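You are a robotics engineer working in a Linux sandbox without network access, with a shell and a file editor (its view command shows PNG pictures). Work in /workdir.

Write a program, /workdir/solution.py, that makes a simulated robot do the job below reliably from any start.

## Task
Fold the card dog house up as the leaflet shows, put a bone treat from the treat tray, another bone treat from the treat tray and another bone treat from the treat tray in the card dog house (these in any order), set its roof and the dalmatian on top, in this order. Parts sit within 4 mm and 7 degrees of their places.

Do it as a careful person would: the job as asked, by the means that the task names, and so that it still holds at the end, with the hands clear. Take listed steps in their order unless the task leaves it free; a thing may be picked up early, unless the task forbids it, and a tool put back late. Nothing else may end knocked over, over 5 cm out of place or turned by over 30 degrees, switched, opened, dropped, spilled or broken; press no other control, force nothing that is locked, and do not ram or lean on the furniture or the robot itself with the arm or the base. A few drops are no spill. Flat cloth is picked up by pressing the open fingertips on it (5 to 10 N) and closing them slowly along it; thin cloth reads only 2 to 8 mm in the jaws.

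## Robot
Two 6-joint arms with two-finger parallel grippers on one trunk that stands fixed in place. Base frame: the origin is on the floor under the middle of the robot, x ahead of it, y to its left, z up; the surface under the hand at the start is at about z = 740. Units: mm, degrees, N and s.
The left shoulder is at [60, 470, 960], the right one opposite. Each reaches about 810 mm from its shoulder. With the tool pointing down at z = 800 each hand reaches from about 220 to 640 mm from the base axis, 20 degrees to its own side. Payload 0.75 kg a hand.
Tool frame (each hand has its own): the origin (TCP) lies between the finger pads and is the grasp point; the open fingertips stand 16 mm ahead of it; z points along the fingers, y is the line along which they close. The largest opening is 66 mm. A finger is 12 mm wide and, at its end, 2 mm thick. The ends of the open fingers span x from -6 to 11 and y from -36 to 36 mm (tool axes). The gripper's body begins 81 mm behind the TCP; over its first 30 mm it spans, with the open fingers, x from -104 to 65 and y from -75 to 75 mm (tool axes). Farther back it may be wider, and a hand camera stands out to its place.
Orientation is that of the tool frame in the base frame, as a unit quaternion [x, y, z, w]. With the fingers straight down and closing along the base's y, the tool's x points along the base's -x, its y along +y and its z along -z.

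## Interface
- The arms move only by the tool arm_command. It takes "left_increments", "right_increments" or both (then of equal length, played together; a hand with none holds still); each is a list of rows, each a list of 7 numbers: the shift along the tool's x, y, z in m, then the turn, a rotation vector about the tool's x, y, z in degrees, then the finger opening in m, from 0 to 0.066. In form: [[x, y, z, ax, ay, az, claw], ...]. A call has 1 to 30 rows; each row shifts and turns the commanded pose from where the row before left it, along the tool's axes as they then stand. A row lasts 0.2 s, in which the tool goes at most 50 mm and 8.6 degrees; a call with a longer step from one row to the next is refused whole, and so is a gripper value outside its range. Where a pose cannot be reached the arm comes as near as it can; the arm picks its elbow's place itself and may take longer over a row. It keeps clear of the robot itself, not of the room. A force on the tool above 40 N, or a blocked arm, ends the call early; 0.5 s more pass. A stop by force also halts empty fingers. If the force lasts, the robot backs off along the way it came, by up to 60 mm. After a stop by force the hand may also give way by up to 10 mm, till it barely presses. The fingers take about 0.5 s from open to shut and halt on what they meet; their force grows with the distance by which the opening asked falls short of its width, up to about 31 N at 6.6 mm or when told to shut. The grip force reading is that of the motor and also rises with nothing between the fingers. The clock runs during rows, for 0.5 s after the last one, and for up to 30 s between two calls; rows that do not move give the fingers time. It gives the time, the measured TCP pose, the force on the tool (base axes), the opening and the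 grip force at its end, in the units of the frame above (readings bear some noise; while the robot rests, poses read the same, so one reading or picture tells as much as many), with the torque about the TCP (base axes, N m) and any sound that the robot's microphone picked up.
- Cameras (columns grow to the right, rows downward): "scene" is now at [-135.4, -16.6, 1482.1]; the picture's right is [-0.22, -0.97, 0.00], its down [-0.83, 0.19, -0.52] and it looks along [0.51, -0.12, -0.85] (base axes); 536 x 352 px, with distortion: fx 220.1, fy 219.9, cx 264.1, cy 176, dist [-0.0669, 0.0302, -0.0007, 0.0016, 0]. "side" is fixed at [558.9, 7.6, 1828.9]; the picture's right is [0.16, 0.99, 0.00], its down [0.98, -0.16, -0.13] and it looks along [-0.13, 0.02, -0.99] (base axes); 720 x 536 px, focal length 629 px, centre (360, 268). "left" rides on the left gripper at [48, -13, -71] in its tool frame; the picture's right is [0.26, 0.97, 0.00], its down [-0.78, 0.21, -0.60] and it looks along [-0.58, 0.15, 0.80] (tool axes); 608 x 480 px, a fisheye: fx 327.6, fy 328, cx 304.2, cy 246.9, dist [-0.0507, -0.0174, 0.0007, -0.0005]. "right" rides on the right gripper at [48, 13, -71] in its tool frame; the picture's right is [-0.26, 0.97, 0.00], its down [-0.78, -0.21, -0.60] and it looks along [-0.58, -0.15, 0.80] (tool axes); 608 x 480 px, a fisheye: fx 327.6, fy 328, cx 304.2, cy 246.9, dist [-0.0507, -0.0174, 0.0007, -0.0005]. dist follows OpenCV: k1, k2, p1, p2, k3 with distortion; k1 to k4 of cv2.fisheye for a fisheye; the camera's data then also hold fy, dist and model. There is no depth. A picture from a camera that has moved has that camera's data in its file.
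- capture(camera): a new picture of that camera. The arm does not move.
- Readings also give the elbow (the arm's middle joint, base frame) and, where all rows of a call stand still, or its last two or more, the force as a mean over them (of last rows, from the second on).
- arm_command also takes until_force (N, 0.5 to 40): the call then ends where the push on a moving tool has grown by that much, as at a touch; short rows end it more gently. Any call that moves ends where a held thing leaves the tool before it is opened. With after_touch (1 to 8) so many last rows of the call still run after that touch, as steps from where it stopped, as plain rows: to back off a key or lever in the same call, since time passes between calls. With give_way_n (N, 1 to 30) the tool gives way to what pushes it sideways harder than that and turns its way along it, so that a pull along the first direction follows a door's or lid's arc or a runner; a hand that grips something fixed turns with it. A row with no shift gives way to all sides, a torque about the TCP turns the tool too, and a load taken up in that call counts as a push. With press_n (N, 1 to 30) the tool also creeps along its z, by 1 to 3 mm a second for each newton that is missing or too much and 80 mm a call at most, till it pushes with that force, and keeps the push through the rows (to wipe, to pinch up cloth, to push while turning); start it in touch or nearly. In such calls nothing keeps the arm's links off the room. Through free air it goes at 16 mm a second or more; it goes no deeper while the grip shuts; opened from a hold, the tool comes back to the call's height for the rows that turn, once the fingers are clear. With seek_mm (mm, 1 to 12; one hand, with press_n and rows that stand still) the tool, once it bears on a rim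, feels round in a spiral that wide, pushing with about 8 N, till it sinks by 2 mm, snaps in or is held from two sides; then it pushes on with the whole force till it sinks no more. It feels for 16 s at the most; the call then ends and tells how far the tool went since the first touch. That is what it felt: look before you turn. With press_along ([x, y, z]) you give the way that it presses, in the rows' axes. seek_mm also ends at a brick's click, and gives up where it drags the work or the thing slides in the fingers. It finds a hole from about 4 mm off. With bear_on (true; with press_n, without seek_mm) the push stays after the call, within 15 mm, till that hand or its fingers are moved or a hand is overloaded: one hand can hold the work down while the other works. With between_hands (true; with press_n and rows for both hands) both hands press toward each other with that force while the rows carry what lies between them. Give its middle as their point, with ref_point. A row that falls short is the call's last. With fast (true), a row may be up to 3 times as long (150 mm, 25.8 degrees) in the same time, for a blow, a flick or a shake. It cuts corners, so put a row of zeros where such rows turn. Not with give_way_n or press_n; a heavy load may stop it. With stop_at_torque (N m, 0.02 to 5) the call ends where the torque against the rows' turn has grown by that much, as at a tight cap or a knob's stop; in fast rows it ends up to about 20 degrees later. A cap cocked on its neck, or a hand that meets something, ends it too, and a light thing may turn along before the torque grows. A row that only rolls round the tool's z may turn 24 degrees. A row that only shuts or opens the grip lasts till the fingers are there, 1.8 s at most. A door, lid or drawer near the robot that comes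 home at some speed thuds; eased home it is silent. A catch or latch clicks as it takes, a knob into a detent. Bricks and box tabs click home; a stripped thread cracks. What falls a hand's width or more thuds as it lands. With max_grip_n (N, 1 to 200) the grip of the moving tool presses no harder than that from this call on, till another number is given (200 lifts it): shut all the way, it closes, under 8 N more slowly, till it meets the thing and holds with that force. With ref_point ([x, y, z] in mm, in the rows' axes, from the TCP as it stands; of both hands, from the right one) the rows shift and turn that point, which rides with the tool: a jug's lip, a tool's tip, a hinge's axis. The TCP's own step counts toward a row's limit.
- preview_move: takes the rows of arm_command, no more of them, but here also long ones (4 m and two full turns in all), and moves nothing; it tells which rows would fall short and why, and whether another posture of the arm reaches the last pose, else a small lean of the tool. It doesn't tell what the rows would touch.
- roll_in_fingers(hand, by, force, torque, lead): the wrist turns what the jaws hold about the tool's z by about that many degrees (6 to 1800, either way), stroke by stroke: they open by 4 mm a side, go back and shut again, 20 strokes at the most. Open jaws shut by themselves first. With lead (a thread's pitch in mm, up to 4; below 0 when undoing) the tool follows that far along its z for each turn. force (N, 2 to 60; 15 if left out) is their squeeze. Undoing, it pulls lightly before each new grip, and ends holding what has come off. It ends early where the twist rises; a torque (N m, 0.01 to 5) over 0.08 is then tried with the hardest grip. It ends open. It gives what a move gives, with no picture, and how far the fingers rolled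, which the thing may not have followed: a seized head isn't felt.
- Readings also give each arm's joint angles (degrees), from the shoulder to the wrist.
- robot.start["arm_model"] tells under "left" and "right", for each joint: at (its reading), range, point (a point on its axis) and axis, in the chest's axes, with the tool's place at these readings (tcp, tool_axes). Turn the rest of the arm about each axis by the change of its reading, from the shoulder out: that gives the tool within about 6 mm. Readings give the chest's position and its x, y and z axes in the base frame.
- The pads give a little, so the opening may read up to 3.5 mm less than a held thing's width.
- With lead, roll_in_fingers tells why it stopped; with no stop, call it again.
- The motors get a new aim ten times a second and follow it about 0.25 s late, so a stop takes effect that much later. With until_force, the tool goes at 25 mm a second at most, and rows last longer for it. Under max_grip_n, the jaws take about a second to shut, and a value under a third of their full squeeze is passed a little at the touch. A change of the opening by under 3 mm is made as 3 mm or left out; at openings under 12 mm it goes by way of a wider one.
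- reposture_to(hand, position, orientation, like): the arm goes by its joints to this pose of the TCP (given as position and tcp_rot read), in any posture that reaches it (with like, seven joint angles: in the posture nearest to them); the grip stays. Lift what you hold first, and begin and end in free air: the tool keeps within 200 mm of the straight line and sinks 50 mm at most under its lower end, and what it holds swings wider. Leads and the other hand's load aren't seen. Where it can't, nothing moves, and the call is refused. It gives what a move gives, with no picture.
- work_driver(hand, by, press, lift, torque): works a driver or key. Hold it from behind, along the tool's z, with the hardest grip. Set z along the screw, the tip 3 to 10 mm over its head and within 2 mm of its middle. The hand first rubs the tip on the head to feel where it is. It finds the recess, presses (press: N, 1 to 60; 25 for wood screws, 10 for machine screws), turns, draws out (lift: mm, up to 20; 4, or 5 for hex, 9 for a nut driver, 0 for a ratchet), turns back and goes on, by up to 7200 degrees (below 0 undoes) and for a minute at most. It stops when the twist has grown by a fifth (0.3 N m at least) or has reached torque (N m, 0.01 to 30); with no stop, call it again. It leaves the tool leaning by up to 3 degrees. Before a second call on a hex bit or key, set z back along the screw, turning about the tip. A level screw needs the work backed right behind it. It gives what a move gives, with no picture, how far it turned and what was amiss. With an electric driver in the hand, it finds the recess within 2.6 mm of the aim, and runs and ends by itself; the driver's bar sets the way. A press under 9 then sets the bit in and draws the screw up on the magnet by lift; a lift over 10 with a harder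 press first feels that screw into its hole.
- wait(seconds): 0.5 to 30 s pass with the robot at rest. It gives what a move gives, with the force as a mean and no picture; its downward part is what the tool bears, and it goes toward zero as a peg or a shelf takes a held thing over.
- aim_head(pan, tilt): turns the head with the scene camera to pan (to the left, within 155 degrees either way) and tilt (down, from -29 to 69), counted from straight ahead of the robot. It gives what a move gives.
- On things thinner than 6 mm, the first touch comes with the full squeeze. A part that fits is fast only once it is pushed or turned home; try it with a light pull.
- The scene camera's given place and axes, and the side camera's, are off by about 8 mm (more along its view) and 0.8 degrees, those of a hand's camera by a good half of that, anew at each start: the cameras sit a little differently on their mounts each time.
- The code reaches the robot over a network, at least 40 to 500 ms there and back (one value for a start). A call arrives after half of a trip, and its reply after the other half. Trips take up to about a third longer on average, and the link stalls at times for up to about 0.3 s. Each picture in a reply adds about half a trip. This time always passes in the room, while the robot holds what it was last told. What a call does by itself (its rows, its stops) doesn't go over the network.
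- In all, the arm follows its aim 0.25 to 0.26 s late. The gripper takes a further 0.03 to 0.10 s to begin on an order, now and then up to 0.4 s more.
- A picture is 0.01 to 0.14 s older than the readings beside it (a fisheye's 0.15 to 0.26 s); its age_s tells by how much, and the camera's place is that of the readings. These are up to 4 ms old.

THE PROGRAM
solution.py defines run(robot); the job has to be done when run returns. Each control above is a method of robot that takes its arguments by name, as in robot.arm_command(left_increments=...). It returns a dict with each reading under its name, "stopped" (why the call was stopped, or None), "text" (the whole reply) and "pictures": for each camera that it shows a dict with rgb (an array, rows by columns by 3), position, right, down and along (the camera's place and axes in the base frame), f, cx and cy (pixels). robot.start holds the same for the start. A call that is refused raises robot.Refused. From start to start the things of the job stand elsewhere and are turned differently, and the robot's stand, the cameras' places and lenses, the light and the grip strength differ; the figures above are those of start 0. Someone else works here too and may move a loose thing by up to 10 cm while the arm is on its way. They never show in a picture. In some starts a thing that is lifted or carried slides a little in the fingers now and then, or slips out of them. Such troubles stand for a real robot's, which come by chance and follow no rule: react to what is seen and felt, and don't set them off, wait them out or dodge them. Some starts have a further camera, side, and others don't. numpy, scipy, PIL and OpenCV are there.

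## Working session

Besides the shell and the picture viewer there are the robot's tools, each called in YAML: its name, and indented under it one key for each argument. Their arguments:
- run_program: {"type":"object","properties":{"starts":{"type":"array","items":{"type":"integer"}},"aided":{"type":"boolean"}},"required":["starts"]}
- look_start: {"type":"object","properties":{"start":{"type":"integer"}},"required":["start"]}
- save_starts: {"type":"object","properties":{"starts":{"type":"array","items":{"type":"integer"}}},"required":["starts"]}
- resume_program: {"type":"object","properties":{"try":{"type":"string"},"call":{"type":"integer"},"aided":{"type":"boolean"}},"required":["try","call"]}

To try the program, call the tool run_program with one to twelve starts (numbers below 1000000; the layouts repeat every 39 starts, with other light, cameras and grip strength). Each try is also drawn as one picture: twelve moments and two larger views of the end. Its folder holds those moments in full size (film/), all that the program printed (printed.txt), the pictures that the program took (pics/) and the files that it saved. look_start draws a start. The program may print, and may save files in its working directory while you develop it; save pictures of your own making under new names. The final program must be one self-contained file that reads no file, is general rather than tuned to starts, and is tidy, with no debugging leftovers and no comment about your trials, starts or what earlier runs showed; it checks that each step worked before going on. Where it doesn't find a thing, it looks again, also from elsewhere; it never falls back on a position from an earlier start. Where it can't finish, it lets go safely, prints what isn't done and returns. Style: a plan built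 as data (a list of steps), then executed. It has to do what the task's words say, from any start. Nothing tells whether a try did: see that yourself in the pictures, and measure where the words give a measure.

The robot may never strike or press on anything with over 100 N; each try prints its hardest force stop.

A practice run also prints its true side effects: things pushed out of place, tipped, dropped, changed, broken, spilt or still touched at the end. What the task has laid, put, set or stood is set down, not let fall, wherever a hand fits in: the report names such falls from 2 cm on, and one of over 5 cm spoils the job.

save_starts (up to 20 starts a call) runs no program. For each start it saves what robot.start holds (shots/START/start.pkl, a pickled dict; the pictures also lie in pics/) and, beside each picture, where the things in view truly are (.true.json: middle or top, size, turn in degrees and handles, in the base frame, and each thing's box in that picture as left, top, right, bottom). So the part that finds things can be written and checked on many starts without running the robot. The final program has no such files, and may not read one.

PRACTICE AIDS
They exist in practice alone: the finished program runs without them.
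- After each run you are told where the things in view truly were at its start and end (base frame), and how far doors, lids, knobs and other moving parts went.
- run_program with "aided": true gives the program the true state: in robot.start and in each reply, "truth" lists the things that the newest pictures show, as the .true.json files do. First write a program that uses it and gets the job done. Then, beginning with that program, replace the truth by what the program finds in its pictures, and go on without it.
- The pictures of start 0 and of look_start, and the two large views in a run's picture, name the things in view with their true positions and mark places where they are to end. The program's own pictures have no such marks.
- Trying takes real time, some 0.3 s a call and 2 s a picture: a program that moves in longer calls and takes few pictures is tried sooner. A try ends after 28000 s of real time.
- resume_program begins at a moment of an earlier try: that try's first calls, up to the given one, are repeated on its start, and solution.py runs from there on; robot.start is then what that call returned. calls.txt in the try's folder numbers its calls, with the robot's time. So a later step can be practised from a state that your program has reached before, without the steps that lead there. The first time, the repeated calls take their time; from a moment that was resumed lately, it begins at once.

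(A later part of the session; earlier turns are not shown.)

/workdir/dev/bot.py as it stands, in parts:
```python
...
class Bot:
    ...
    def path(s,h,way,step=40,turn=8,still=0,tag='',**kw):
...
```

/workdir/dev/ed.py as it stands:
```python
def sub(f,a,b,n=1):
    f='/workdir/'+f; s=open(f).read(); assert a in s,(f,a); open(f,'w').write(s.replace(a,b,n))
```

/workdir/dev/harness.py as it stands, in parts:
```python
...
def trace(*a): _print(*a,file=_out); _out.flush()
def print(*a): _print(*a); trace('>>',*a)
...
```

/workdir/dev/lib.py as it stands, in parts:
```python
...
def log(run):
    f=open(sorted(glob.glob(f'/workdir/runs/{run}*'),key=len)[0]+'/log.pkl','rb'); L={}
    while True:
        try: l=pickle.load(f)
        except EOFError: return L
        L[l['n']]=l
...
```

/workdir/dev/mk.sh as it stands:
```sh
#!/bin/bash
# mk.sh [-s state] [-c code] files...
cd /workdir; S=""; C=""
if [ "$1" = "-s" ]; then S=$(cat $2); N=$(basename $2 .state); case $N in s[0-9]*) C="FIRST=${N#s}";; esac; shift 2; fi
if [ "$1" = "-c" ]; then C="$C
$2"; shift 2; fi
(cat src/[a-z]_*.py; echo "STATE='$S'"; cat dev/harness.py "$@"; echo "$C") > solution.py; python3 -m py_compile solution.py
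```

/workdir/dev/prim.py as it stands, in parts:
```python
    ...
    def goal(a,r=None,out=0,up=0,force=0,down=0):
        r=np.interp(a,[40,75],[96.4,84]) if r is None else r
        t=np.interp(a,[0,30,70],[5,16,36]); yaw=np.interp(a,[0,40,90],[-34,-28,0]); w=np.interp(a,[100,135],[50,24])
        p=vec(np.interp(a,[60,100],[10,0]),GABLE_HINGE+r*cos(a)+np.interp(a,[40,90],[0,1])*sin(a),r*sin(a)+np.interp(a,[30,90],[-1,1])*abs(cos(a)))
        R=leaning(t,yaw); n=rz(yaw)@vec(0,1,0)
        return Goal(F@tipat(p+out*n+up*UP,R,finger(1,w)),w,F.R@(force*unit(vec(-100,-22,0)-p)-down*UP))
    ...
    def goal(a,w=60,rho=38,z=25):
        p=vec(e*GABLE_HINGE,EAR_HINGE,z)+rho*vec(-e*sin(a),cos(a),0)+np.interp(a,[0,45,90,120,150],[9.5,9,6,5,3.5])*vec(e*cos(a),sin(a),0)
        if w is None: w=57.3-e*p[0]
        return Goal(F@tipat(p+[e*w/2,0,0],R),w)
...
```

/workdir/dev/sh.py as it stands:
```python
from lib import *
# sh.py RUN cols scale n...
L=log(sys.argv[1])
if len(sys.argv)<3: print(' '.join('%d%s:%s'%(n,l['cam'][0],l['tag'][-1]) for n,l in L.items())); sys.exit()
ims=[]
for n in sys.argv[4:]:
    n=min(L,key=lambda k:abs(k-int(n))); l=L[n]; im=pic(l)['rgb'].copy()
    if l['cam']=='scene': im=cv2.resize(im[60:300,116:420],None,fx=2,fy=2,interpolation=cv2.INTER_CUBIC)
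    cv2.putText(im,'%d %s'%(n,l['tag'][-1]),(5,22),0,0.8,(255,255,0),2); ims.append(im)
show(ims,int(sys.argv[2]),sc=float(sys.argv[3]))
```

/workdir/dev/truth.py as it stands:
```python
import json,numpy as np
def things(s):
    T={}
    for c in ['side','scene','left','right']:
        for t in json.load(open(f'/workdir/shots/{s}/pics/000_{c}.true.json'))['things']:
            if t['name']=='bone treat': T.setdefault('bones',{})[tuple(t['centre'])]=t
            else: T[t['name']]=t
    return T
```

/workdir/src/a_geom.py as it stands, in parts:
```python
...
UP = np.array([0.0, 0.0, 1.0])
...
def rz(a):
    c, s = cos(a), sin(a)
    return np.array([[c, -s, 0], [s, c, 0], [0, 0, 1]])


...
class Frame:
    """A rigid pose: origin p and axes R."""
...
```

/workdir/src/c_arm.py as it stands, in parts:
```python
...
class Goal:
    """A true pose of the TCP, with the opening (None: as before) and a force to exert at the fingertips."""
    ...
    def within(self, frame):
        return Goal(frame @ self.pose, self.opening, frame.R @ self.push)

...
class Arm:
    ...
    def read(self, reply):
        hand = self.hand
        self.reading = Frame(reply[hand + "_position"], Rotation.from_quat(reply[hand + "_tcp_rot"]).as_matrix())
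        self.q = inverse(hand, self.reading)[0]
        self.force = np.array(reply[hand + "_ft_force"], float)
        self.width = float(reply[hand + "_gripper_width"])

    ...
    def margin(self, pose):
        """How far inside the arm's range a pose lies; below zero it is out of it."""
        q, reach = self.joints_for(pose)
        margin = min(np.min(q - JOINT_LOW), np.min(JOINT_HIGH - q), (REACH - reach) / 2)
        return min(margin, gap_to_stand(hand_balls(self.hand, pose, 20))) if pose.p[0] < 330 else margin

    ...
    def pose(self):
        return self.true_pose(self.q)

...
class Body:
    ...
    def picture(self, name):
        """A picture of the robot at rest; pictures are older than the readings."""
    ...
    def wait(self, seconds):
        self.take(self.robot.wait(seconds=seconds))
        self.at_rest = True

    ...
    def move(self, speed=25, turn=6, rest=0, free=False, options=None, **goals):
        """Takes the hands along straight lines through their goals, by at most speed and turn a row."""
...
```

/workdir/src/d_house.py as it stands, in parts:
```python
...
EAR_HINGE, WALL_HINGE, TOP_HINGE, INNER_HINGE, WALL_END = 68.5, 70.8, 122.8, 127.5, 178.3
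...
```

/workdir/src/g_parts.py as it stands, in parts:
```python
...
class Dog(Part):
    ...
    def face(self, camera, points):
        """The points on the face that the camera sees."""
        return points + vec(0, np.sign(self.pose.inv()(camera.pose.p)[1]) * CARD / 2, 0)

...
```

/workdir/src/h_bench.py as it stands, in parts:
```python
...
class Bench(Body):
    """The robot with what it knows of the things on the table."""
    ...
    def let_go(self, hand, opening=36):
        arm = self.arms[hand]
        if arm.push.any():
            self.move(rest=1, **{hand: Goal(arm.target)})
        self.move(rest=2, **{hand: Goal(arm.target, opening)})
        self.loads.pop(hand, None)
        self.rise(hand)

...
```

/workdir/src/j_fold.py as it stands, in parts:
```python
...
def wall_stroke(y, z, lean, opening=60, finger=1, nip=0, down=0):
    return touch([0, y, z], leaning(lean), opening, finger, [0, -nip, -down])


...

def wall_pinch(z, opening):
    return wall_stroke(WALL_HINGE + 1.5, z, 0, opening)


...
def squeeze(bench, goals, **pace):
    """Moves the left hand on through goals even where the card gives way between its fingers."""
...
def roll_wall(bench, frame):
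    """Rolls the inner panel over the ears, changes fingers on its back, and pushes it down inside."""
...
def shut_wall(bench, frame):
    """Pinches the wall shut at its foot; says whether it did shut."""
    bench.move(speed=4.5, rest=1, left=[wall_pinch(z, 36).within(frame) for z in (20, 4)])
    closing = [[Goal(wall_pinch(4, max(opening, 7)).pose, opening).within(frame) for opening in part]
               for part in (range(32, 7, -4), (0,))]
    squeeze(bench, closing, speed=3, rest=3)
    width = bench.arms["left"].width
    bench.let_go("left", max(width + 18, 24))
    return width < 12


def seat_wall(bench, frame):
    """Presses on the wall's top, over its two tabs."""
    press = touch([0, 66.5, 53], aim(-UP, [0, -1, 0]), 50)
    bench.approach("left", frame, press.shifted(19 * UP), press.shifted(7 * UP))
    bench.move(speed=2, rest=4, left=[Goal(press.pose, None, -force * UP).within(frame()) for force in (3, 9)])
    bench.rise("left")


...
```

View /workdir/runs/047_start60/film.png

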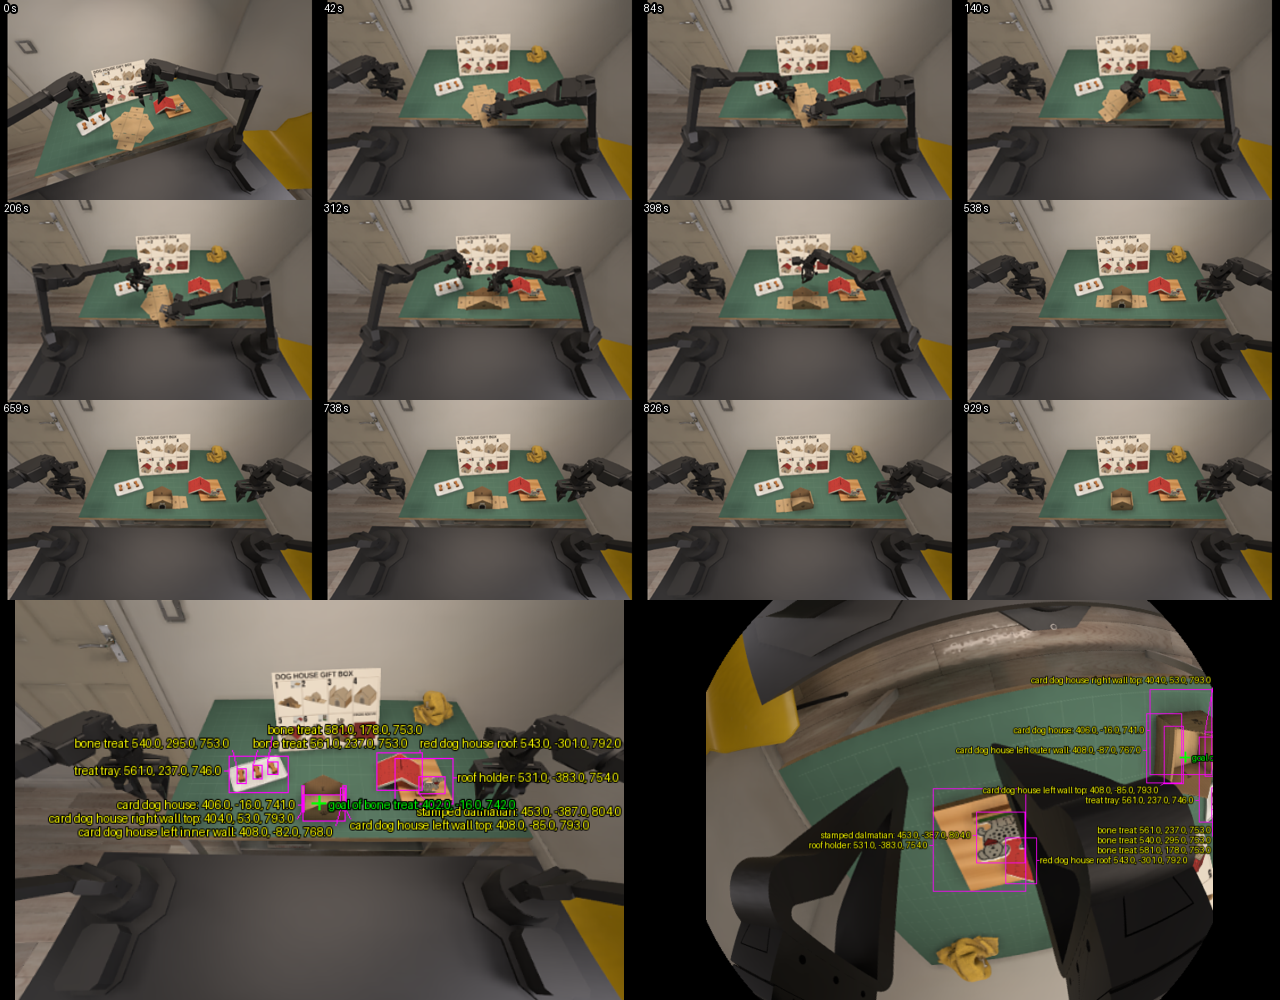

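```bash
cd /workdir && awk -F'[# ]' '$2>=316 && $2<=346' runs/047_start60/forces.txt | cut -c1-190; echo; awk -F'[# ]' '$2>=372 && $2<=396' runs/047_start60/forces.txt | cut -c1-110;  echo; awk -F'[# ]' '$2>=422 && $2<=444' runs/047_start60/forces.txt | cut -c1-110; cd dev; python3 sh.py 047_start60
```

```text
#316 _bear/bear l F[-7.  7.  6.] |12| p[421. 136. 758.] q[42. 42. 86.  4. 48. 37.] w60.5 r F[-0.  1. 16.] |16| p[359. -57. 810.] q[ 46.  33.  98.  38.  36. 104.] w0.9
#317 lift_wall/stroke l F[ 1. -0.  1.] |1| p[423. 123. 798.] q[ 32.  35. 102.  59.  38. -17.] w60.1 r F[-0.  2. 14.] |15| p[359. -58. 810.] q[ 46.  33.  98.  38.  36. 104.] w0.9
#318 fold_wall/raise_wall l F[-4.  4.  1.] |6| p[421.  46. 845.] q[39. 35. 90. 51. 40.  0.] w60.1 r F[ 1.  1. 16.] |16| p[359. -58. 810.] q[ 46.  33.  98.  38.  36. 104.] w0.9
#319 picture/wait l F[-3.  3.  1.] |4| p[421.  46. 845.] q[39. 35. 90. 51. 40.  0.] w60.1 r F[ 0.  2. 15.] |16| p[359. -58. 810.] q[ 46.  33.  98.  38.  36. 104.] w0.9
#321 fold_wall/roll_wall l F[ 6. -8.  0.] |10| p[421.  30. 821.] q[51. 53. 50. -1. 76. 48.] w17.8 r F[-0.  1. 16.] |16| p[359. -58. 810.] q[ 46.  33.  98.  38.  36. 104.] w0.9
#322 fold_wall/roll_wall l F[-4.  6.  4.] |8| p[422.  43. 800.] q[50. 52. 56. -1. 71. 48.] w37.2 r F[-0.  1. 16.] |16| p[359. -58. 810.] q[ 46.  33.  98.  38.  36. 104.] w0.9
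#323 fold_wall/shut_wall l F[-1.  1.  2.] |2| p[420.  37. 762.] q[51. 56. 56. -1. 67. 48.] w37.4 r F[ 0.  2. 16.] |16| p[359. -58. 810.] q[ 46.  33.  98.  38.  36. 104.] w0.9
#324 shut_wall/squeeze l F[-1.  2.  1.] |3| p[421.  50. 762.] q[50. 54. 60. -1. 65. 48.] w8.1 r F[0. 1. 3.] |3| p[360. -59. 810.] q[ 46.  33.  98.  38.  36. 104.] w0.9
#325 shut_wall/squeeze l F[-2.  2.  1.] |3| p[421.  50. 760.] q[50. 54. 60. -0. 65. 47.] w8.1 r F[2. 2. 0.] |2| p[360. -59. 810.] q[ 46.  33.  98.  38.  36. 104.] w0.9
#326 shut_wall/squeeze l F[ 2. -4. -4.] |6| p[422.  50. 761.] q[49. 54. 60. -1. 65. 47.] w5.3 r F[1. 1. 1.] |1| p[360. -59. 810.] q[ 46.  33.  98.  38.  35. 104.] w0.9
#327 shut_wall/let_go l F[ 6. -7. -3.] |9| p[421.  51. 760.] q[49. 54. 60. -0. 64. 47.] w24.2 r F[ 1.  1. -0.] |1| p[360. -59. 810.] q[ 46.  33.  98.  38.  35. 104.] w0.9
#328 let_go/rise l F[ 1. -1. -2.] |2| p[421.  52. 895.] q[49. 45. 52. -1. 83. 47.] w24.2 r F[ 0.  1. -0.] |1| p[360. -58. 810.] q[ 46.  33.  98.  38.  35. 103.] w0.9
#329 approach/travel l F[ 6. -7. -0.] |10| p[420.  53. 899.] q[ 49.  44.  52.  -0.  83. 136.] w50.2 r F[ 0. -1. -1.] |1| p[360. -58. 810.] q[ 46.  33.  98.  38.  35. 103.] w0.9
#330 picture/wait l F[ 4. -6. -1.] |7| p[420.  53. 899.] q[ 49.  44.  52.  -0.  83. 137.] w50.2 r F[ 0. -1.  0.] |1| p[360. -58. 810.] q[ 46.  33.  98.  38.  35. 103.] w0.9
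#332 seat_wall/approach l F[-0.  0.  1.] |1| p[419.  53. 829.] q[ 49.  48.  58.  -0.  74. 138.] w50.2 r F[0. 1. 1.] |1| p[360. -59. 810.] q[ 46.  33.  98.  38.  35. 103.] w0.9
#333 picture/wait l F[ 0. -0.  1.] |1| p[419.  53. 828.] q[ 49.  48.  58.  -0.  74. 138.] w50.2 r F[ 0.  0. -0.] |1| p[360. -59. 810.] q[ 46.  33.  98.  38.  35. 103.] w0.9
#335 approach/settle l F[ 5. -5. -2.] |8| p[412.  86. 813.] q[ 48.  43.  71.  -1.  66. 132.] w50.2 r F[-0. -0.  0.] |0| p[360. -59. 810.] q[ 46.  33.  98.  38.  35. 103.] w0.9
#336 approach/settle l F[ 1. -2. -3.] |4| p[409.  82. 815.] q[ 48.  43.  71.  -0.  66. 131.] w50.2 r F[ 0. -0.  0.] |0| p[360. -59. 810.] q[ 46.  33.  98.  38.  35. 103.] w0.9
#337 approach/settle l F[-1.  2.  1.] |2| p[411.  83. 818.] q[ 48.  43.  70.  -1.  66. 131.] w50.2 r F[-0.  1.  1.] |1| p[360. -59. 810.] q[ 46.  33.  98.  38.  35. 103.] w0.9
#338 approach/settle l F[ 0. -1.  2.] |2| p[409.  82. 816.] q[ 48.  43.  71.  -0.  66. 131.] w50.2 r F[-0.  1.  0.] |1| p[360. -59. 810.] q[ 46.  33.  98.  38.  35. 103.] w0.9
#339 fold_wall/seat_wall l F[-0.  1.  7.] |7| p[409.  86. 803.] q[ 48.  44.  71.  -0.  65. 132.] w50.2 r F[1. 1. 1.] |1| p[360. -59. 810.] q[ 46.  33.  98.  38.  35. 103.] w0.9
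#340 seat_wall/rise l F[ 1. -1. -3.] |3| p[412.  84. 814.] q[ 48.  44.  70.  -1.  66. 132.] w50.2 r F[0. 0. 0.] |0| p[360. -59. 810.] q[ 46.  33.  98.  38.  35. 103.] w0.9
#341 seat_wall/rise l F[ 1. -0. -2.] |3| p[411.  84. 894.] q[ 48.  38.  66.  -1.  77. 132.] w50.2 r F[ 1.  0. -0.] |1| p[360. -59. 810.] q[ 46.  33.  98.  38.  35. 103.] w0.9
#342 fold_wall/let_go l F[ 0. -0. -3.] |3| p[411.  84. 895.] q[ 48.  38.  65.  -1.  77. 132.] w50.2 r F[1. 1. 1.] |2| p[359. -60. 808.] q[ 46.  33.  98.  38.  35. 103.] w35.9
#343 let_go/rise l F[ 0. -1. -3.] |3| p[411.  84. 895.] q[ 48.  38.  65.  -1.  77. 132.] w50.2 r F[ 1.  0. -4.] |4| p[360. -62. 895.] q[ 46.  23.  94.  29.  46. 115.] w35.9
#344 draw_back/let_go l F[ 4. -5. -0.] |7| p[410.  84. 895.] q[ 48.  38.  65.  -0.  78. 132.] w64.2 r F[ 1.  0. -4.] |4| p[360. -62. 896.] q[ 46.  23.  94.  29.  46. 115.] w35.9
#345 draw_back/let_go l F[ 4. -5. -1.] |6| p[410.  84. 896.] q[ 48.  38.  65.  -0.  78. 132.] w64.2 r F[ 0.  0. -3.] |3| p[360. -62. 896.] q[ 46.  23.  94.  29.  47. 115.] w49.7
#346 park/travel l F[ 2. -1.  1.] |3| p[ 253.  404. 1005.] q[ 19. -28. 128.  -0.  82.  18.] w64.2 r F[3. 1. 0.] |3| p[ 250. -399. 1007.] q[ 20. -27. 126.   1.  84.  17.] w49.7

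#372 picture/wait l F[-4.  3.  1.] |5| p[418.  52. 815.] q[40. 37. 94. 57. 34. -5.] w60.3 r F[1. 4. 5.] |6| p[
#374 fold_wall/tuck_wall l F[-5.  6. -0.] |8| p[422.  35. 801.] q[51. 53. 54. -2. 71. 52.] w37.6 r F[2. 2. 4.]
#375 fold_wall/shut_wall l F[-2.  2.  2.] |4| p[421.  34. 765.] q[51. 57. 54. -2. 68. 52.] w37.4 r F[0. 3. 5.]
#376 shut_wall/squeeze l F[ 6. -8. -4.] |10| p[420.  46. 763.] q[50. 54. 60. -2. 65. 51.] w7.0 r F[1. 2. 5.] |
#377 shut_wall/squeeze l F[-0. -1. -1.] |2| p[419.  47. 763.] q[50. 54. 60. -2. 65. 51.] w5.3 r F[1. 1. 7.] |7
#378 shut_wall/let_go l F[ 5. -7. -3.] |9| p[421.  48. 763.] q[50. 54. 60. -2. 65. 51.] w24.2 r F[1. 1. 6.] |6
#379 let_go/rise l F[ 1. -2. -2.] |3| p[422.  49. 896.] q[50. 45. 52. -2. 83. 51.] w24.2 r F[0. 1. 5.] |5| p[3
#380 approach/travel l F[ 2. -2. -2.] |3| p[419.  49. 901.] q[ 50.  45.  51.  -1.  84. 141.] w50.2 r F[1. 1. 5
#381 picture/wait l F[ 2. -3. -2.] |4| p[419.  49. 901.] q[ 50.  44.  51.  -1.  84. 141.] w50.2 r F[1. 1. 4.] 
#383 seat_wall/approach l F[ 1. -0.  2.] |2| p[414.  49. 831.] q[ 50.  48.  59.  -1.  73. 142.] w50.2 r F[1. 2
#384 picture/wait l F[-4.  4.  1.] |5| p[413.  49. 828.] q[ 50.  48.  59.  -1.  73. 142.] w50.2 r F[0. 2. 5.] 
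#386 approach/settle l F[0. 0. 2.] |2| p[413.  49. 817.] q[ 50.  49.  59.  -1.  72. 142.] w50.2 r F[1. 2. 5.] 
#387 approach/settle l F[-4.  5.  0.] |6| p[413.  49. 816.] q[ 50.  49.  59.  -1.  72. 142.] w50.2 r F[1. 1. 5
#388 fold_wall/seat_wall l F[-2.  2. 18.] |18| p[412.  48. 810.] q[ 50.  50.  60.  -1.  71. 142.] w49.7 r F[1.
#389 seat_wall/rise l F[ 2. -1. -2.] |4| p[412.  49. 812.] q[ 50.  50.  59.  -1.  72. 142.] w50.2 r F[1. 1. 5.
#390 seat_wall/rise l F[ 1. -2. -3.] |3| p[412.  48. 891.] q[ 50.  45.  52.  -1.  83. 141.] w50.2 r F[0. 1. 5.
#391 fold_wall/let_go l F[ 1. -1. -3.] |3| p[412.  48. 892.] q[ 50.  45.  52.  -1.  83. 141.] w50.2 r F[ 1. -0
#392 fold_wall/let_go l F[ 1. -1. -2.] |3| p[412.  48. 893.] q[ 50.  45.  52.  -1.  83. 141.] w50.2 r F[-0. -0
#393 let_go/rise l F[ 0. -1. -2.] |3| p[412.  48. 893.] q[ 50.  45.  52.  -1.  83. 141.] w50.2 r F[-0. -0. -4.
#394 draw_back/let_go l F[ 2. -3. -1.] |4| p[412.  48. 894.] q[ 50.  45.  52.  -1.  84. 142.] w64.2 r F[-0.  1
#395 draw_back/let_go l F[ 4. -6.  0.] |7| p[412.  48. 894.] q[ 50.  45.  52.  -1.  84. 142.] w64.2 r F[-0.  0
#396 park/travel l F[ 3. -0.  0.] |3| p[ 253.  403. 1002.] q[ 19. -28. 128.  -0.  81.  17.] w64.2 r F[3. 1. 1.

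#422 picture/wait l F[-4.  3.  1.] |5| p[419.  53. 814.] q[39. 38. 93. 56. 36. -6.] w60.3 r F[-0.  3. 16.] |16
#424 fold_wall/tuck_wall l F[-5.  6.  0.] |8| p[423.  38. 801.] q[50. 53. 55. -2. 71. 49.] w37.0 r F[ 2.  2. 1
#425 fold_wall/shut_wall l F[-3.  3.  1.] |4| p[422.  36. 764.] q[51. 57. 55. -2. 68. 49.] w36.7 r F[-0.  3. 1
#426 shut_wall/squeeze l F[ 6. -8. -3.] |10| p[423.  49. 763.] q[50. 55. 60. -2. 65. 48.] w7.7 r F[ 0.  2. 18.
#427 shut_wall/squeeze l F[ 6. -6. -0.] |8| p[422.  49. 764.] q[50. 54. 60. -2. 65. 49.] w5.3 r F[ 0.  2. 16.]
#428 shut_wall/let_go l F[-0.  0. -2.] |2| p[423.  50. 764.] q[50. 54. 60. -2. 65. 49.] w24.2 r F[ 2.  2. 18.]
#429 let_go/rise l F[ 1.  0. -3.] |4| p[422.  52. 896.] q[50. 44. 53. -2. 82. 48.] w24.2 r F[ 1.  2. 18.] |18|
#430 approach/travel l F[ 5. -5. -0.] |7| p[421.  50. 904.] q[ 50.  44.  51.  -1.  84. 138.] w50.2 r F[ 0.  2.
#431 picture/wait l F[ 5. -5.  0.] |7| p[421.  50. 904.] q[ 50.  44.  51.  -1.  84. 138.] w50.2 r F[ 0.  2. 17
#433 seat_wall/approach l F[ 0. -0.  2.] |2| p[418.  53. 830.] q[ 50.  48.  59.  -1.  73. 138.] w50.2 r F[ 0. 
#434 picture/wait l F[-1.  0.  1.] |1| p[417.  53. 829.] q[ 50.  48.  59.  -1.  73. 138.] w50.2 r F[-1.  1. 16
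#436 approach/settle l F[ 1. -1.  2.] |2| p[415.  50. 816.] q[ 50.  49.  60.  -1.  71. 138.] w50.2 r F[-0.  2.
#437 approach/settle l F[-5.  5.  0.] |7| p[418.  50. 818.] q[ 50.  49.  59.  -1.  72. 138.] w50.2 r F[ 0.  1.
#438 approach/settle l F[-0.  0.  2.] |2| p[416.  50. 816.] q[ 50.  50.  58.  -0.  72. 138.] w50.2 r F[-0.  1.
#439 fold_wall/seat_wall l F[-4.  4. 15.] |16| p[416.  50. 809.] q[ 50.  50.  59.  -0.  71. 138.] w49.9 r F[ 0
#440 seat_wall/rise l F[ 1. -2. -4.] |4| p[416.  50. 812.] q[ 50.  50.  59.  -0.  72. 138.] w50.2 r F[ 0.  0. 
#441 seat_wall/rise l F[ 2. -1. -2.] |3| p[416.  51. 892.] q[ 50.  45.  52.  -0.  83. 138.] w50.2 r F[ 0.  1. 
#442 fold_wall/let_go l F[ 1. -3. -3.] |4| p[416.  51. 893.] q[ 50.  45.  52.  -0.  83. 138.] w50.2 r F[ 0. -0
#443 fold_wall/let_go l F[ 2. -0. -3.] |3| p[416.  51. 894.] q[ 50.  45.  52.  -0.  83. 138.] w50.2 r F[-2. -2
#444 let_go/rise l F[ 2. -2. -2.] |3| p[416.  51. 894.] q[ 50.  45.  52.  -0.  83. 138.] w50.2 r F[ 1.  0. -3.
282s:survey 285r:look 293s:survey 296r:look 299r:look 306l:look 309l:look 320l:raise_wall 331l:look 334l:look 348s:survey 349s:survey 352l:inspect 355s:survey 358r:look 361r:look 368l:look 373l:raise_wall 382l:look 385l:look 398s:survey 399s:survey 402l:inspect 405s:survey 408r:look 411r:look 418l:look 423l:raise_wall 432l:look 435l:look 447s:survey 450r:look 459s:survey 462r:look 470s:survey 473r:look 476r:look 484l:look 487l:look 498l:raise_wall 509l:look 512l:look
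```

```bash
cd /workdir/dev; python3 sh.py 047_start60 3 0.7 331 334 382 385 432 435; cat > t1.py <<'E'
from lib import *
for run in sys.argv[1:]:
  L=log(run)
  for n,l in L.items():
    if l['cam']=='left' and 'seat_wall' in l['tag'] or (l['cam']=='left' and l['tag'][-1]=='look' and 'approach' in l['tag'] and any('wall' in t['name'] and t.get('now',0)>60 for t in l['truth'])):
        print(run,n,l['tag'],{t['name'][15:]:t['now'] for t in l['truth'] if 'now' in t and ('wall' in t['name'] or 'ear' in t['name'] or 'gable' in t['name'])})
E
python3 t1.py 047_start60 046_start64 | cut -c1-330
```

```text
047_start60 331 ['seat_wall', 'approach', 'look'] {'front gable': 88.4, 'right front ear': 90.3, 'right back ear': 84.1, 'right outer wall': 0.5, 'left inner wall': 59.6, 'left wall top': 53.7, 'left front ear': 86.1, 'right wall top': 0.8, 'back gable': 88.2}
047_start60 334 ['seat_wall', 'approach', 'look'] {'left inner wall': 59.6, 'front gable': 88.4, 'left wall top': 53.7, 'right front ear': 90.3, 'left back ear': 88.8, 'left outer wall': 50.7, 'left front ear': 86.1, 'back gable': 88.2, 'right back ear': 84.1}
047_start60 382 ['seat_wall', 'approach', 'look'] {'front gable': 88.2, 'right front ear': 90.3, 'right back ear': 84.1, 'right outer wall': 0.5, 'left wall top': 73.4, 'left front ear': 89.5, 'right wall top': 0.8, 'back gable': 88.2, 'left inner wall': 104.9}
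047_start60 385 ['seat_wall', 'approach', 'look'] {'left wall top': 73.4, 'front gable': 88.1, 'right front ear': 90.3, 'left inner wall': 104.7, 'left outer wall': 89.6, 'left front ear': 89.5, 'left back ear': 89.5, 'back gable': 88.2, 'right back ear': 84.1}
047_start60 418 ['reach_behind_wall', 'approach', 'look'] {'front gable': 88.4, 'right front ear': 90.3, 'right back ear': 84.1, 'right outer wall': 0.8, 'left front ear': 86.1, 'right wall top': 0.8, 'back gable': 88.2, 'left inner wall': 60.4, 'left wall top': 53.3}
047_start60 432 ['seat_wall', 'approach', 'look'] {'front gable': 88.8, 'right front ear': 90.2, 'right back ear': 84.1, 'right outer wall': 0.8, 'left wall top': 78.5, 'left front ear': 89.5, 'right wall top': 0.8, 'back gable': 88.2, 'left inner wall': 100.6}
047_start60 435 ['seat_wall', 'approach', 'look'] {'left wall top': 78.6, 'front gable': 88.7, 'right front ear': 90.2, 'left inner wall': 100.5, 'left outer wall': 89.5, 'left back ear': 89.5, 'left front ear': 89.5, 'back gable': 88.2, 'right back ear': 84.1}
047_start60 484 ['lift_wall', 'approach', 'look'] {'back gable': 88.8, 'left back ear': 89.5, 'left wall top': 89.0, 'left inner wall': 90.3, 'left outer wall': 89.5, 'left front ear': 89.5, 'right back ear': 84.1, 'front gable': 89.3, 'right front ear': 90.2}
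047_start60 487 ['lift_wall', 'approach', 'look'] {'right wall top': 0.8, 'right inner wall': 0.1, 'back gable': 88.8, 'right outer wall': 0.5, 'left back ear': 89.5, 'left wall top': 88.9, 'right front ear': 90.2, 'left inner wall': 90.3, 'right back ear': 84.1}
047_start60 509 ['seat_wall', 'approach', 'look'] {'back gable': 88.4, 'left back ear': 89.5, 'left wall top': 88.9, 'left inner wall': 90.3, 'left outer wall': 89.5, 'right wall top': 82.7, 'left front ear': 89.5, 'right back ear': 89.5, 'front gable': 89.3}
047_start60 512 ['seat_wall', 'approach', 'look'] {'right wall top': 82.7, 'back gable': 88.4, 'left back ear': 89.5, 'right inner wall': 96.4, 'right outer wall': 89.5, 'left wall top': 88.9, 'right front ear': 89.5, 'right back ear': 89.5, 'left inner wall': 90.3}
046_start64 339 ['seat_wall', 'approach', 'look'] {'front gable': 88.9, 'right front ear': 90.1, 'left wall top': 82.0, 'right back ear': 82.3, 'right outer wall': 0.6, 'left front ear': 89.5, 'back gable': 88.3, 'right wall top': 0.8, 'left inner wall': 97.1}
046_start64 342 ['seat_wall', 'approach', 'look'] {'left wall top': 82.1, 'front gable': 88.9, 'right front ear': 90.1, 'left inner wall': 97.1, 'left outer wall': 89.5, 'left back ear': 89.5, 'left front ear': 89.5, 'back gable': 88.3, 'right back ear': 82.3}
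046_start64 391 ['lift_wall', 'approach', 'look'] {'back gable': 89.0, 'left back ear': 89.5, 'left wall top': 89.8, 'left inner wall': 90.6, 'left outer wall': 89.5, 'left front ear': 89.5, 'right back ear': 82.3, 'front gable': 88.8, 'right front ear': 90.1}
046_start64 394 ['lift_wall', 'approach', 'look'] {'right wall top': 0.8, 'right inner wall': 0.1, 'back gable': 89.0, 'right outer wall': 0.5, 'left back ear': 89.5, 'left wall top': 89.8, 'right front ear': 90.1, 'left inner wall': 90.6, 'right back ear': 82.3}
046_start64 417 ['seat_wall', 'approach', 'look'] {'back gable': 88.9, 'left back ear': 89.5, 'left wall top': 89.7, 'left inner wall': 90.5, 'left outer wall': 89.5, 'right wall top': 84.0, 'left front ear': 89.5, 'right back ear': 89.5, 'front gable': 88.7}
046_start64 420 ['seat_wall', 'approach', 'look'] {'right wall top': 84.0, 'back gable': 88.9, 'left back ear': 89.5, 'right inner wall': 95.1, 'right outer wall': 89.5, 'left wall top': 89.7, 'right back ear': 89.5, 'right front ear': 89.5, 'left inner wall': 90.5}
```

View /workdir/v/a.png

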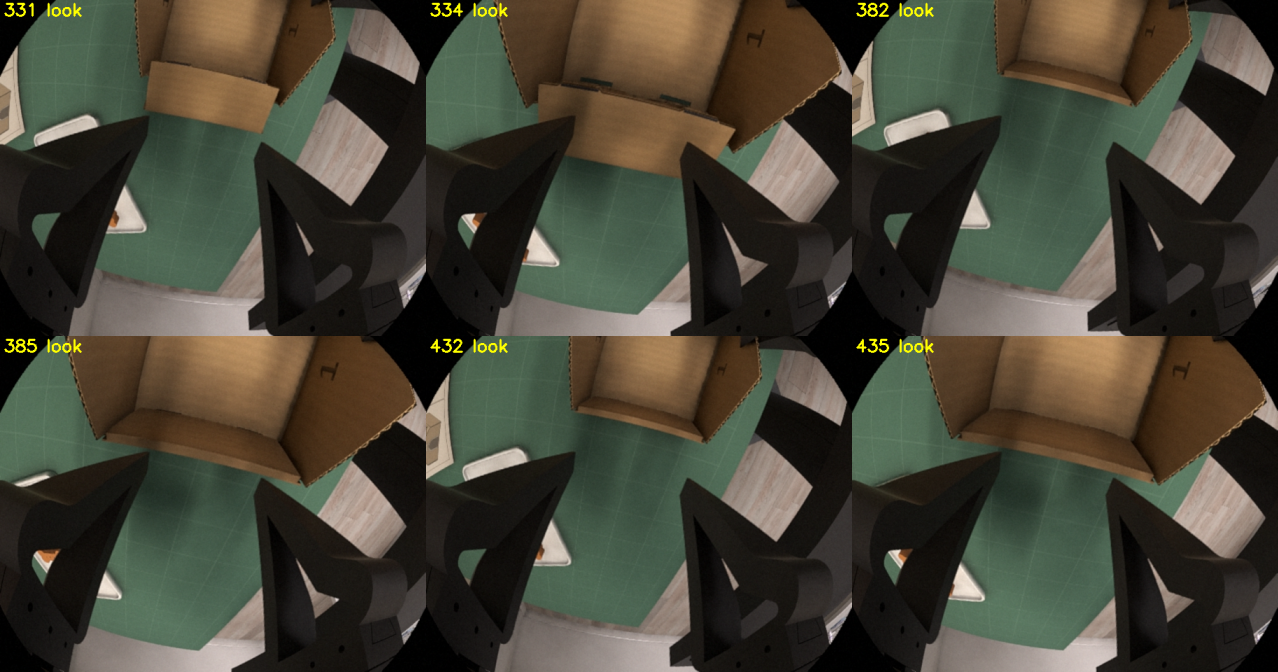

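```bash
cd /workdir/dev; cat > t1.py <<'E'
from lib import *
import re
for d in sorted(glob.glob('/workdir/runs/0[34]*_start*')):
  run=os.path.basename(d)
  if not any(run.startswith(p) for p in sys.argv[1:]) or not os.path.exists(d+'/log.pkl'): continue
  try: L=log(run)
  except Exception as e: print(run,'ERR'); continue
  clicks=[int(m.group(1)) for m in re.finditer(r'#(\d+) heard .*click',open(d+'/trace.txt').read())]
  out=[];last=-99
  for n,l in L.items():
    if l['cam']=='left' and 'seat_wall' in l['tag'] and n-last>8:
        last=n
        T={t['name'][15:]:t['now'] for t in l['truth'] if 'now' in t}
        tops=[(k[0],v) for k,v in T.items() if 'wall top' in k and v>20]
        c=[k-n for k in clicks if -15<k-n<14]
        out.append('%s c%s'%(min(v for k,v in tops) if tops else None,c))
  print(run,' | '.join(out))
E
python3 t1.py 039 040 043 045
```

```text
039_start41 85.6 c[5] | 83.4 c[6]
039_start42 80.9 c[5] | 84.3 c[7]
039_start43 84.2 c[7] | 85.0 c[7]
039_start44 81.9 c[7] | 84.8 c[7]
039_start45 82.6 c[4] | 85.7 c[7]
039_start46 83.2 c[7] | 84.0 c[5]
039_start47 85.7 c[7] | 84.0 c[7]
039_start48 84.5 c[7] | 84.6 c[4]
040_start49 85.5 c[5] | 87.6 c[4]
040_start50 84.0 c[7] | 84.1 c[7]
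040_start51 82.9 c[7] | 84.0 c[6]
040_start52 83.1 c[7]
040_start53 77.8 c[5] | 83.6 c[7]
040_start54 84.6 c[7] | 87.8 c[4]
040_start55 86.1 c[7] | 84.7 c[7]
040_start56 83.4 c[4] | 83.7 c[6]
040_start57 84.1 c[7] | 84.7 c[5]
040_start58 84.4 c[5] | 85.8 c[4]
040_start59 80.1 c[7] | 83.2 c[7]
040_start60 
043_start52 
043_start59 86.3 c[7] | 85.6 c[6]
043_start60 83.3 c[7] | 85.7 c[6]
043_start61 84.4 c[7] | 84.8 c[7]
043_start62 
043_start63 None c[] | None c[] | 40.9 c[]
045_start52 84.8 c[8] | 83.8 c[8]
045_start60 None c[] | None c[]
045_start64 None c[] | None c[] | None c[] | None c[] | None c[]
045_start65 
045_start66 84.1 c[8] | 81.3 c[8]
045_start67 85.1 c[8] | 85.5 c[8]
045_start68 83.0 c[5] | 83.4 c[8]
045_start69 85.9 c[6] | 83.5 c[8]
```

```bash
cd /workdir/dev; cat > st.py <<'E'
from lib import *
import base64,zlib
# st.py RUN n -> /workdir/dev/x.state
l=log(sys.argv[1])[int(sys.argv[2])]
open('/workdir/dev/x.state','w').write(base64.b64encode(zlib.compress(pickle.dumps({k:l[k] for k in('n','belief','arms','rest')}))).decode())
E
python3 st.py 047_start60 320
cat > x.py <<'E'
def show_wall(b,tag):
    b.picture('scene'); T={t['name'][15:]:t['now'] for t in b.robot.now if 'now' in t and 'wall' in t['name'] and t['now']>5}
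    trace(tag,T,'w',b.arms['left'].width)
def shut_wall(bench, frame):
    bench.move(speed=4.5, rest=1, left=[wall_pinch(z, 36).within(frame) for z in (20, 4)])
    show_wall(bench,'down')
    closing = [[Goal(wall_pinch(4, max(opening, 7)).pose, opening).within(frame) for opening in part]
               for part in (range(32, 7, -4), (0,))]
    squeeze(bench, closing[:1], speed=3, rest=3)
    show_wall(bench,'8')
    squeeze(bench, closing[1:], speed=3, rest=3)
    show_wall(bench,'shut')
    bench.wait(3)
    show_wall(bench,'waited')
    for lean in (4,-4):
        bench.move(turn=2,rest=2,left=Goal(wall_stroke(WALL_HINGE + 1.5, 4, lean, 7).pose,0).within(frame))
        show_wall(bench,'lean %d'%lean)
    bench.move(rest=2,left=Goal(wall_stroke(WALL_HINGE + 1.5, 4, 0, 7).pose,0,-12*UP).within(frame))
    show_wall(bench,'pressed')
    width = bench.arms["left"].width
    bench.let_go("left", max(width + 18, 24))
    show_wall(bench,'free')
def run(robot):
    b=Bench(robot); frame=b.house.pose@Frame(R=rz(90))
    roll_wall(b,frame); shut_wall(b,frame)
E
cd ..; dev/mk.sh -s dev/x.state dev/x.py
```

```text
(no output)
```

resume_program:
  try: "047_start60"
  call: 320
  aided: true

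```text
start 60: the program ran to its end; ended at 635 s after 28 calls; force stops 0; side effects: kennel front is still touched; picture: runs/048_start60/film.png
truly, at the start (base frame, mm): card dog house middle [449.0, -22.0, 741.0], turned -26.0 degrees; bone treat middle [561.0, 237.0, 753.0], turned -157.0 degrees; card dog house inside top [451.0, -18.0, 742.0], turned -26.0 degrees; bone treat middle [540.0, 295.0, 753.0], turned -164.0 degrees; bone treat middle [581.0, 178.0, 753.0], turned -150.0 degrees; red dog house roof middle [543.0, -301.0, 792.0], turned -98.0 degrees; stamped dalmatian middle [453.0, -387.0, 804.0], turned -88.0 degrees; card dog house left back ear middle [401.0, 92.0, 741.0], turned to 0.0 degrees (shut 90.0, open 0.0); card dog house left inner wall middle [312.0, 46.0, 741.0], turned to -0.0 degrees (shut 90.0, open 0.0); card dog house left wall top middle [337.0, 34.0, 741.0], turned to -0.0 degrees (shut 90.0, open 0.0); card dog house left outer wall middle [362.0, 21.0, 741.0], turned to 0.0 degrees (shut 90.0, open 0.0); card dog house left front ear middle [331.0, -53.0, 741.0], turned to -0.0 degrees (shut 90.0, open 0.0); card dog house front gable middle [406.0, -109.0, 741.0], turned to -0.0 degrees (shut 90.0, open 0.0); card dog house back gable middle [492.0, 66.0, 741.0], turned to -0.0 degrees (shut 90.0, open 0.0); card dog house right front ear middle [497.0, -135.0, 741.0], turned to 0.0 degrees (shut 90.0, open 0.0); card dog house right outer wall middle [536.0, -64.0, 741.0], turned to 0.0 degrees (shut 90.0, open 0.0)
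truly, at the end (base frame, mm): card dog house middle [418.0, -19.0, 741.0], turned -89.0 degrees; bone treat middle [561.0, 237.0, 753.0], turned -157.0 degrees; card dog house inside top [422.0, -19.0, 742.0], turned -89.0 degrees; bone treat middle [540.0, 295.0, 753.0], turned -164.0 degrees; bone treat middle [581.0, 178.0, 753.0], turned -150.0 degrees; red dog house roof middle [543.0, -301.0, 792.0], turned -98.0 degrees; stamped dalmatian middle [453.0, -387.0, 804.0], turned -88.0 degrees; card dog house front gable middle [361.0, -19.0, 783.0], turned to 88.6 degrees (shut 90.0, open 0.0); card dog house right front ear middle [386.0, -87.0, 766.0], turned to 90.3 degrees (shut 90.0, open 0.0); card dog house right back ear middle [451.0, -89.0, 766.0], turned to 84.2 degrees (shut 90.0, open 0.0); card dog house right outer wall middle [419.0, -116.0, 741.0], turned to 0.6 degrees (shut 90.0, open 0.0); card dog house left wall top middle [417.0, 50.0, 793.0], turned to 88.7 degrees (shut 90.0, open 0.0); card dog house left front ear middle [385.0, 50.0, 766.0], turned to 89.5 degrees (shut 90.0, open 0.0); card dog house right wall top middle [419.0, -144.0, 742.0], turned to 0.8 degrees (shut 90.0, open 0.0); card dog house back gable middle [475.0, -18.0, 783.0], turned to 88.2 degrees (shut 90.0, open 0.0); card dog house left inner wall middle [417.0, 48.0, 768.0], turned to 91.8 degrees (shut 90.0, open 0.0)
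truly, parts that move: card dog house left back ear turns from 90 (shut) to 0 (open) degrees: 0 at the start, 0 to 90 on the way, 89.5 at the end; card dog house left inner wall turns from 90 (shut) to 0 (open) degrees: -0 at the start, -0 to 97.7 on the way, 91.8 at the end; card dog house left wall top turns from 90 (shut) to 0 (open) degrees: -0 at the start, -0 to 101.3 on the way, 88.7 at the end; card dog house left outer wall turns from 90 (shut) to 0 (open) degrees: 0 at the start, -0.2 to 90.4 on the way, 89.5 at the end; card dog house left front ear turns from 90 (shut) to 0 (open) degrees: -0 at the start, -0 to 89.9 on the way, 89.5 at the end; card dog house front gable turns from 90 (shut) to 0 (open) degrees: -0 at the start, -0 to 89.6 on the way, 88.6 at the end; card dog house back gable turns from 90 (shut) to 0 (open) degrees: -0 at the start, -0 to 88.4 on the way, 88.2 at the end; card dog house right front ear turns from 90 (shut) to 0 (open) degrees: 0 at the start, 0 to 90.3 on the way, 90.3 at the end
```

```bash
cd /workdir; cat runs/048_start60/trace.txt; cut -c1-200 runs/048_start60/forces.txt | grep -v picture
```

```text
down {'left inner wall': 43.5, 'left outer wall': 89.4, 'left wall top': 101.3} w 36.7
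   #326 stopped stopped in row 9 (left hand): the held thing left the tool; the commanded pose is now the measured one
8 {'left outer wall': 89.5, 'left inner wall': 94.2, 'left wall top': 85.8} w 7.0
shut {'left outer wall': 89.5, 'left inner wall': 93.8, 'left wall top': 86.8} w 5.3
waited {'left outer wall': 89.5, 'left inner wall': 93.9, 'left wall top': 86.7} w 5.3
lean 4 {'left outer wall': 89.5, 'left inner wall': 97.7, 'left wall top': 82.8} w 5.5
   #338 heard click, click
lean -4 {'left inner wall': 91.7, 'left outer wall': 90.4, 'left wall top': 88.9} w 5.5
pressed {'left outer wall': 89.5, 'left inner wall': 91.9, 'left wall top': 88.7} w 5.3
free {'left wall top': 88.7, 'left inner wall': 91.8} w 24.2
#321 run/roll_wall l F[ 6. -8.  0.] |10| p[421.  30. 822.] q[51. 53. 51. -1. 76. 48.] w18.0 r F[-0.  2. 15.] |15| p[359. -58. 810.] q[ 46.  33.  98.  38.  36. 104.] w0.9
#322 run/roll_wall l F[-5.  6.  3.] |8| p[422.  42. 799.] q[50. 52. 56. -1. 70. 48.] w36.5 r F[-1.  2. 16.] |16| p[359. -58. 810.] q[ 46.  33.  98.  38.  36. 104.] w0.9
#323 run/shut_wall l F[ 1. -2.  3.] |3| p[420.  37. 764.] q[51. 56. 56. -1. 67. 48.] w36.7 r F[-0.  1. 16.] |16| p[359. -58. 810.] q[ 46.  33.  98.  38.  36. 104.] w0.9
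#326 shut_wall/squeeze l F[-2.  2.  1.] |3| p[421.  50. 762.] q[50. 54. 60. -1. 65. 47.] w7.0 r F[1. 0. 0.] |1| p[360. -59. 810.] q[ 46.  33.  98.  38.  36. 104.] w0.9
#327 shut_wall/squeeze l F[-1.  1.  2.] |2| p[421.  51. 762.] q[50. 54. 60. -1. 65. 47.] w7.0 r F[1. 1. 1.] |2| p[360. -59. 810.] q[ 46.  33.  98.  38.  35. 104.] w0.9
#330 shut_wall/squeeze l F[ 5. -7. -3.] |9| p[422.  51. 762.] q[50. 54. 60. -1. 65. 47.] w5.3 r F[0. 0. 1.] |1| p[360. -59. 810.] q[ 46.  33.  98.  38.  35. 104.] w0.9
#333 shut_wall/wait l F[ 4. -6. -3.] |8| p[422.  51. 762.] q[49. 54. 60. -1. 65. 47.] w5.3 r F[-0.  1.  0.] |1| p[360. -58. 810.] q[ 46.  33.  98.  38.  35. 104.] w0.9
#335 run/shut_wall l F[ 5. -7. -2.] |9| p[422.  51. 762.] q[48. 52. 65.  2. 60. 45.] w5.5 r F[1. 0. 1.] |2| p[360. -58. 810.] q[ 46.  33.  98.  38.  35. 104.] w0.9
#338 run/shut_wall l F[-5.  6.  1.] |8| p[423.  50. 763.] q[50. 57. 54. -4. 71. 49.] w5.5 r F[ 2.  1. -1.] |2| p[361. -59. 810.] q[ 46.  33.  98.  38.  35. 104.] w0.9
#341 run/shut_wall l F[ 5. -7.  6.] |10| p[422.  51. 762.] q[50. 54. 60. -1. 65. 48.] w5.3 r F[ 1.  1. -1.] |2| p[360. -59. 810.] q[ 46.  33.  98.  38.  35. 104.] w0.9
#344 shut_wall/let_go l F[ 4. -6. -2.] |8| p[422.  51. 762.] q[50. 54. 60. -1. 65. 47.] w5.3 r F[0. 0. 1.] |1| p[360. -59. 810.] q[ 46.  33.  98.  38.  35. 104.] w0.9
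#345 shut_wall/let_go l F[ 5. -5. -2.] |8| p[422.  51. 762.] q[50. 54. 60. -1. 65. 47.] w24.2 r F[-0.  0.  0.] |0| p[360. -59. 810.] q[ 46.  33.  98.  38.  35. 104.] w0.9
#346 let_go/rise l F[-0. -1. -3.] |3| p[422.  54. 896.] q[49. 44. 53. -1. 82. 47.] w24.2 r F[ 0. -0. -0.] |1| p[360. -59. 810.] q[ 46.  33.  98.  38.  35. 104.] w0.9
```

```bash
cd /workdir; cat > dev/e.py <<'E'
from ed import sub
f='src/j_fold.py'
sub(f,'''def wall_pinch(z, opening):
    return wall_stroke(WALL_HINGE + 1.5, z, 0, opening)
''','''def wall_pinch(z, opening, lean=0):
    """The fingers astride the wall, the outer one on its face."""
    return Goal(wall_stroke(WALL_HINGE + 1.5, z, lean, max(opening, 7)).pose, opening)
''')
sub(f,'''    """Pinches the wall shut at its foot; says whether it did shut."""
    bench.move(speed=4.5, rest=1, left=[wall_pinch(z, 36).within(frame) for z in (20, 4)])
    closing = [[Goal(wall_pinch(4, max(opening, 7)).pose, opening).within(frame) for opening in part]
               for part in (range(32, 7, -4), (0,))]
    squeeze(bench, closing, speed=3, rest=3)
    width = bench.arms["left"].width
    bench.let_go("left", max(width + 18, 24))
    return width < 12
''','''    """Pinches the wall shut at its foot and rocks the hand, which draws the tabs down; says whether it did shut."""
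    arm = bench.arms["left"]
    bench.move(speed=4.5, rest=1, left=[wall_pinch(20, 36).within(frame), wall_pinch(4, 36, 4).within(frame)])
    closing = [[wall_pinch(4, opening, 4).within(frame) for opening in part] for part in (range(32, 7, -4), (0,))]
    squeeze(bench, closing, speed=3, rest=3)
    shut = arm.width < 12
    if shut:
        rocking = [wall_pinch(4, 0, lean).within(frame) for lean in (2, 0, -2, -4, -5)]
        squeeze(bench, [rocking[:1] + [goal for goal in rocking[1:] if arm.margin(goal.pose) > -2]], rest=2)
    bench.let_go("left", max(arm.width + 18, 24))
    return shut
''')
sub(f,'''    seat_wall(bench, frame)
    bench.let_go("right")''','''    if bench.clicks < 2:
        seat_wall(bench, frame)
    bench.let_go("right")''')
E
PYTHONPATH_KEEP=1 python3 -c "import sys; sys.path.insert(0,'dev'); exec(open('dev/e.py').read())" && dev/mk.sh && cat dev/ed.py
```

```text
def sub(f,a,b,n=1):
    f='/workdir/'+f; s=open(f).read(); assert a in s,(f,a); open(f,'w').write(s.replace(a,b,n))
```

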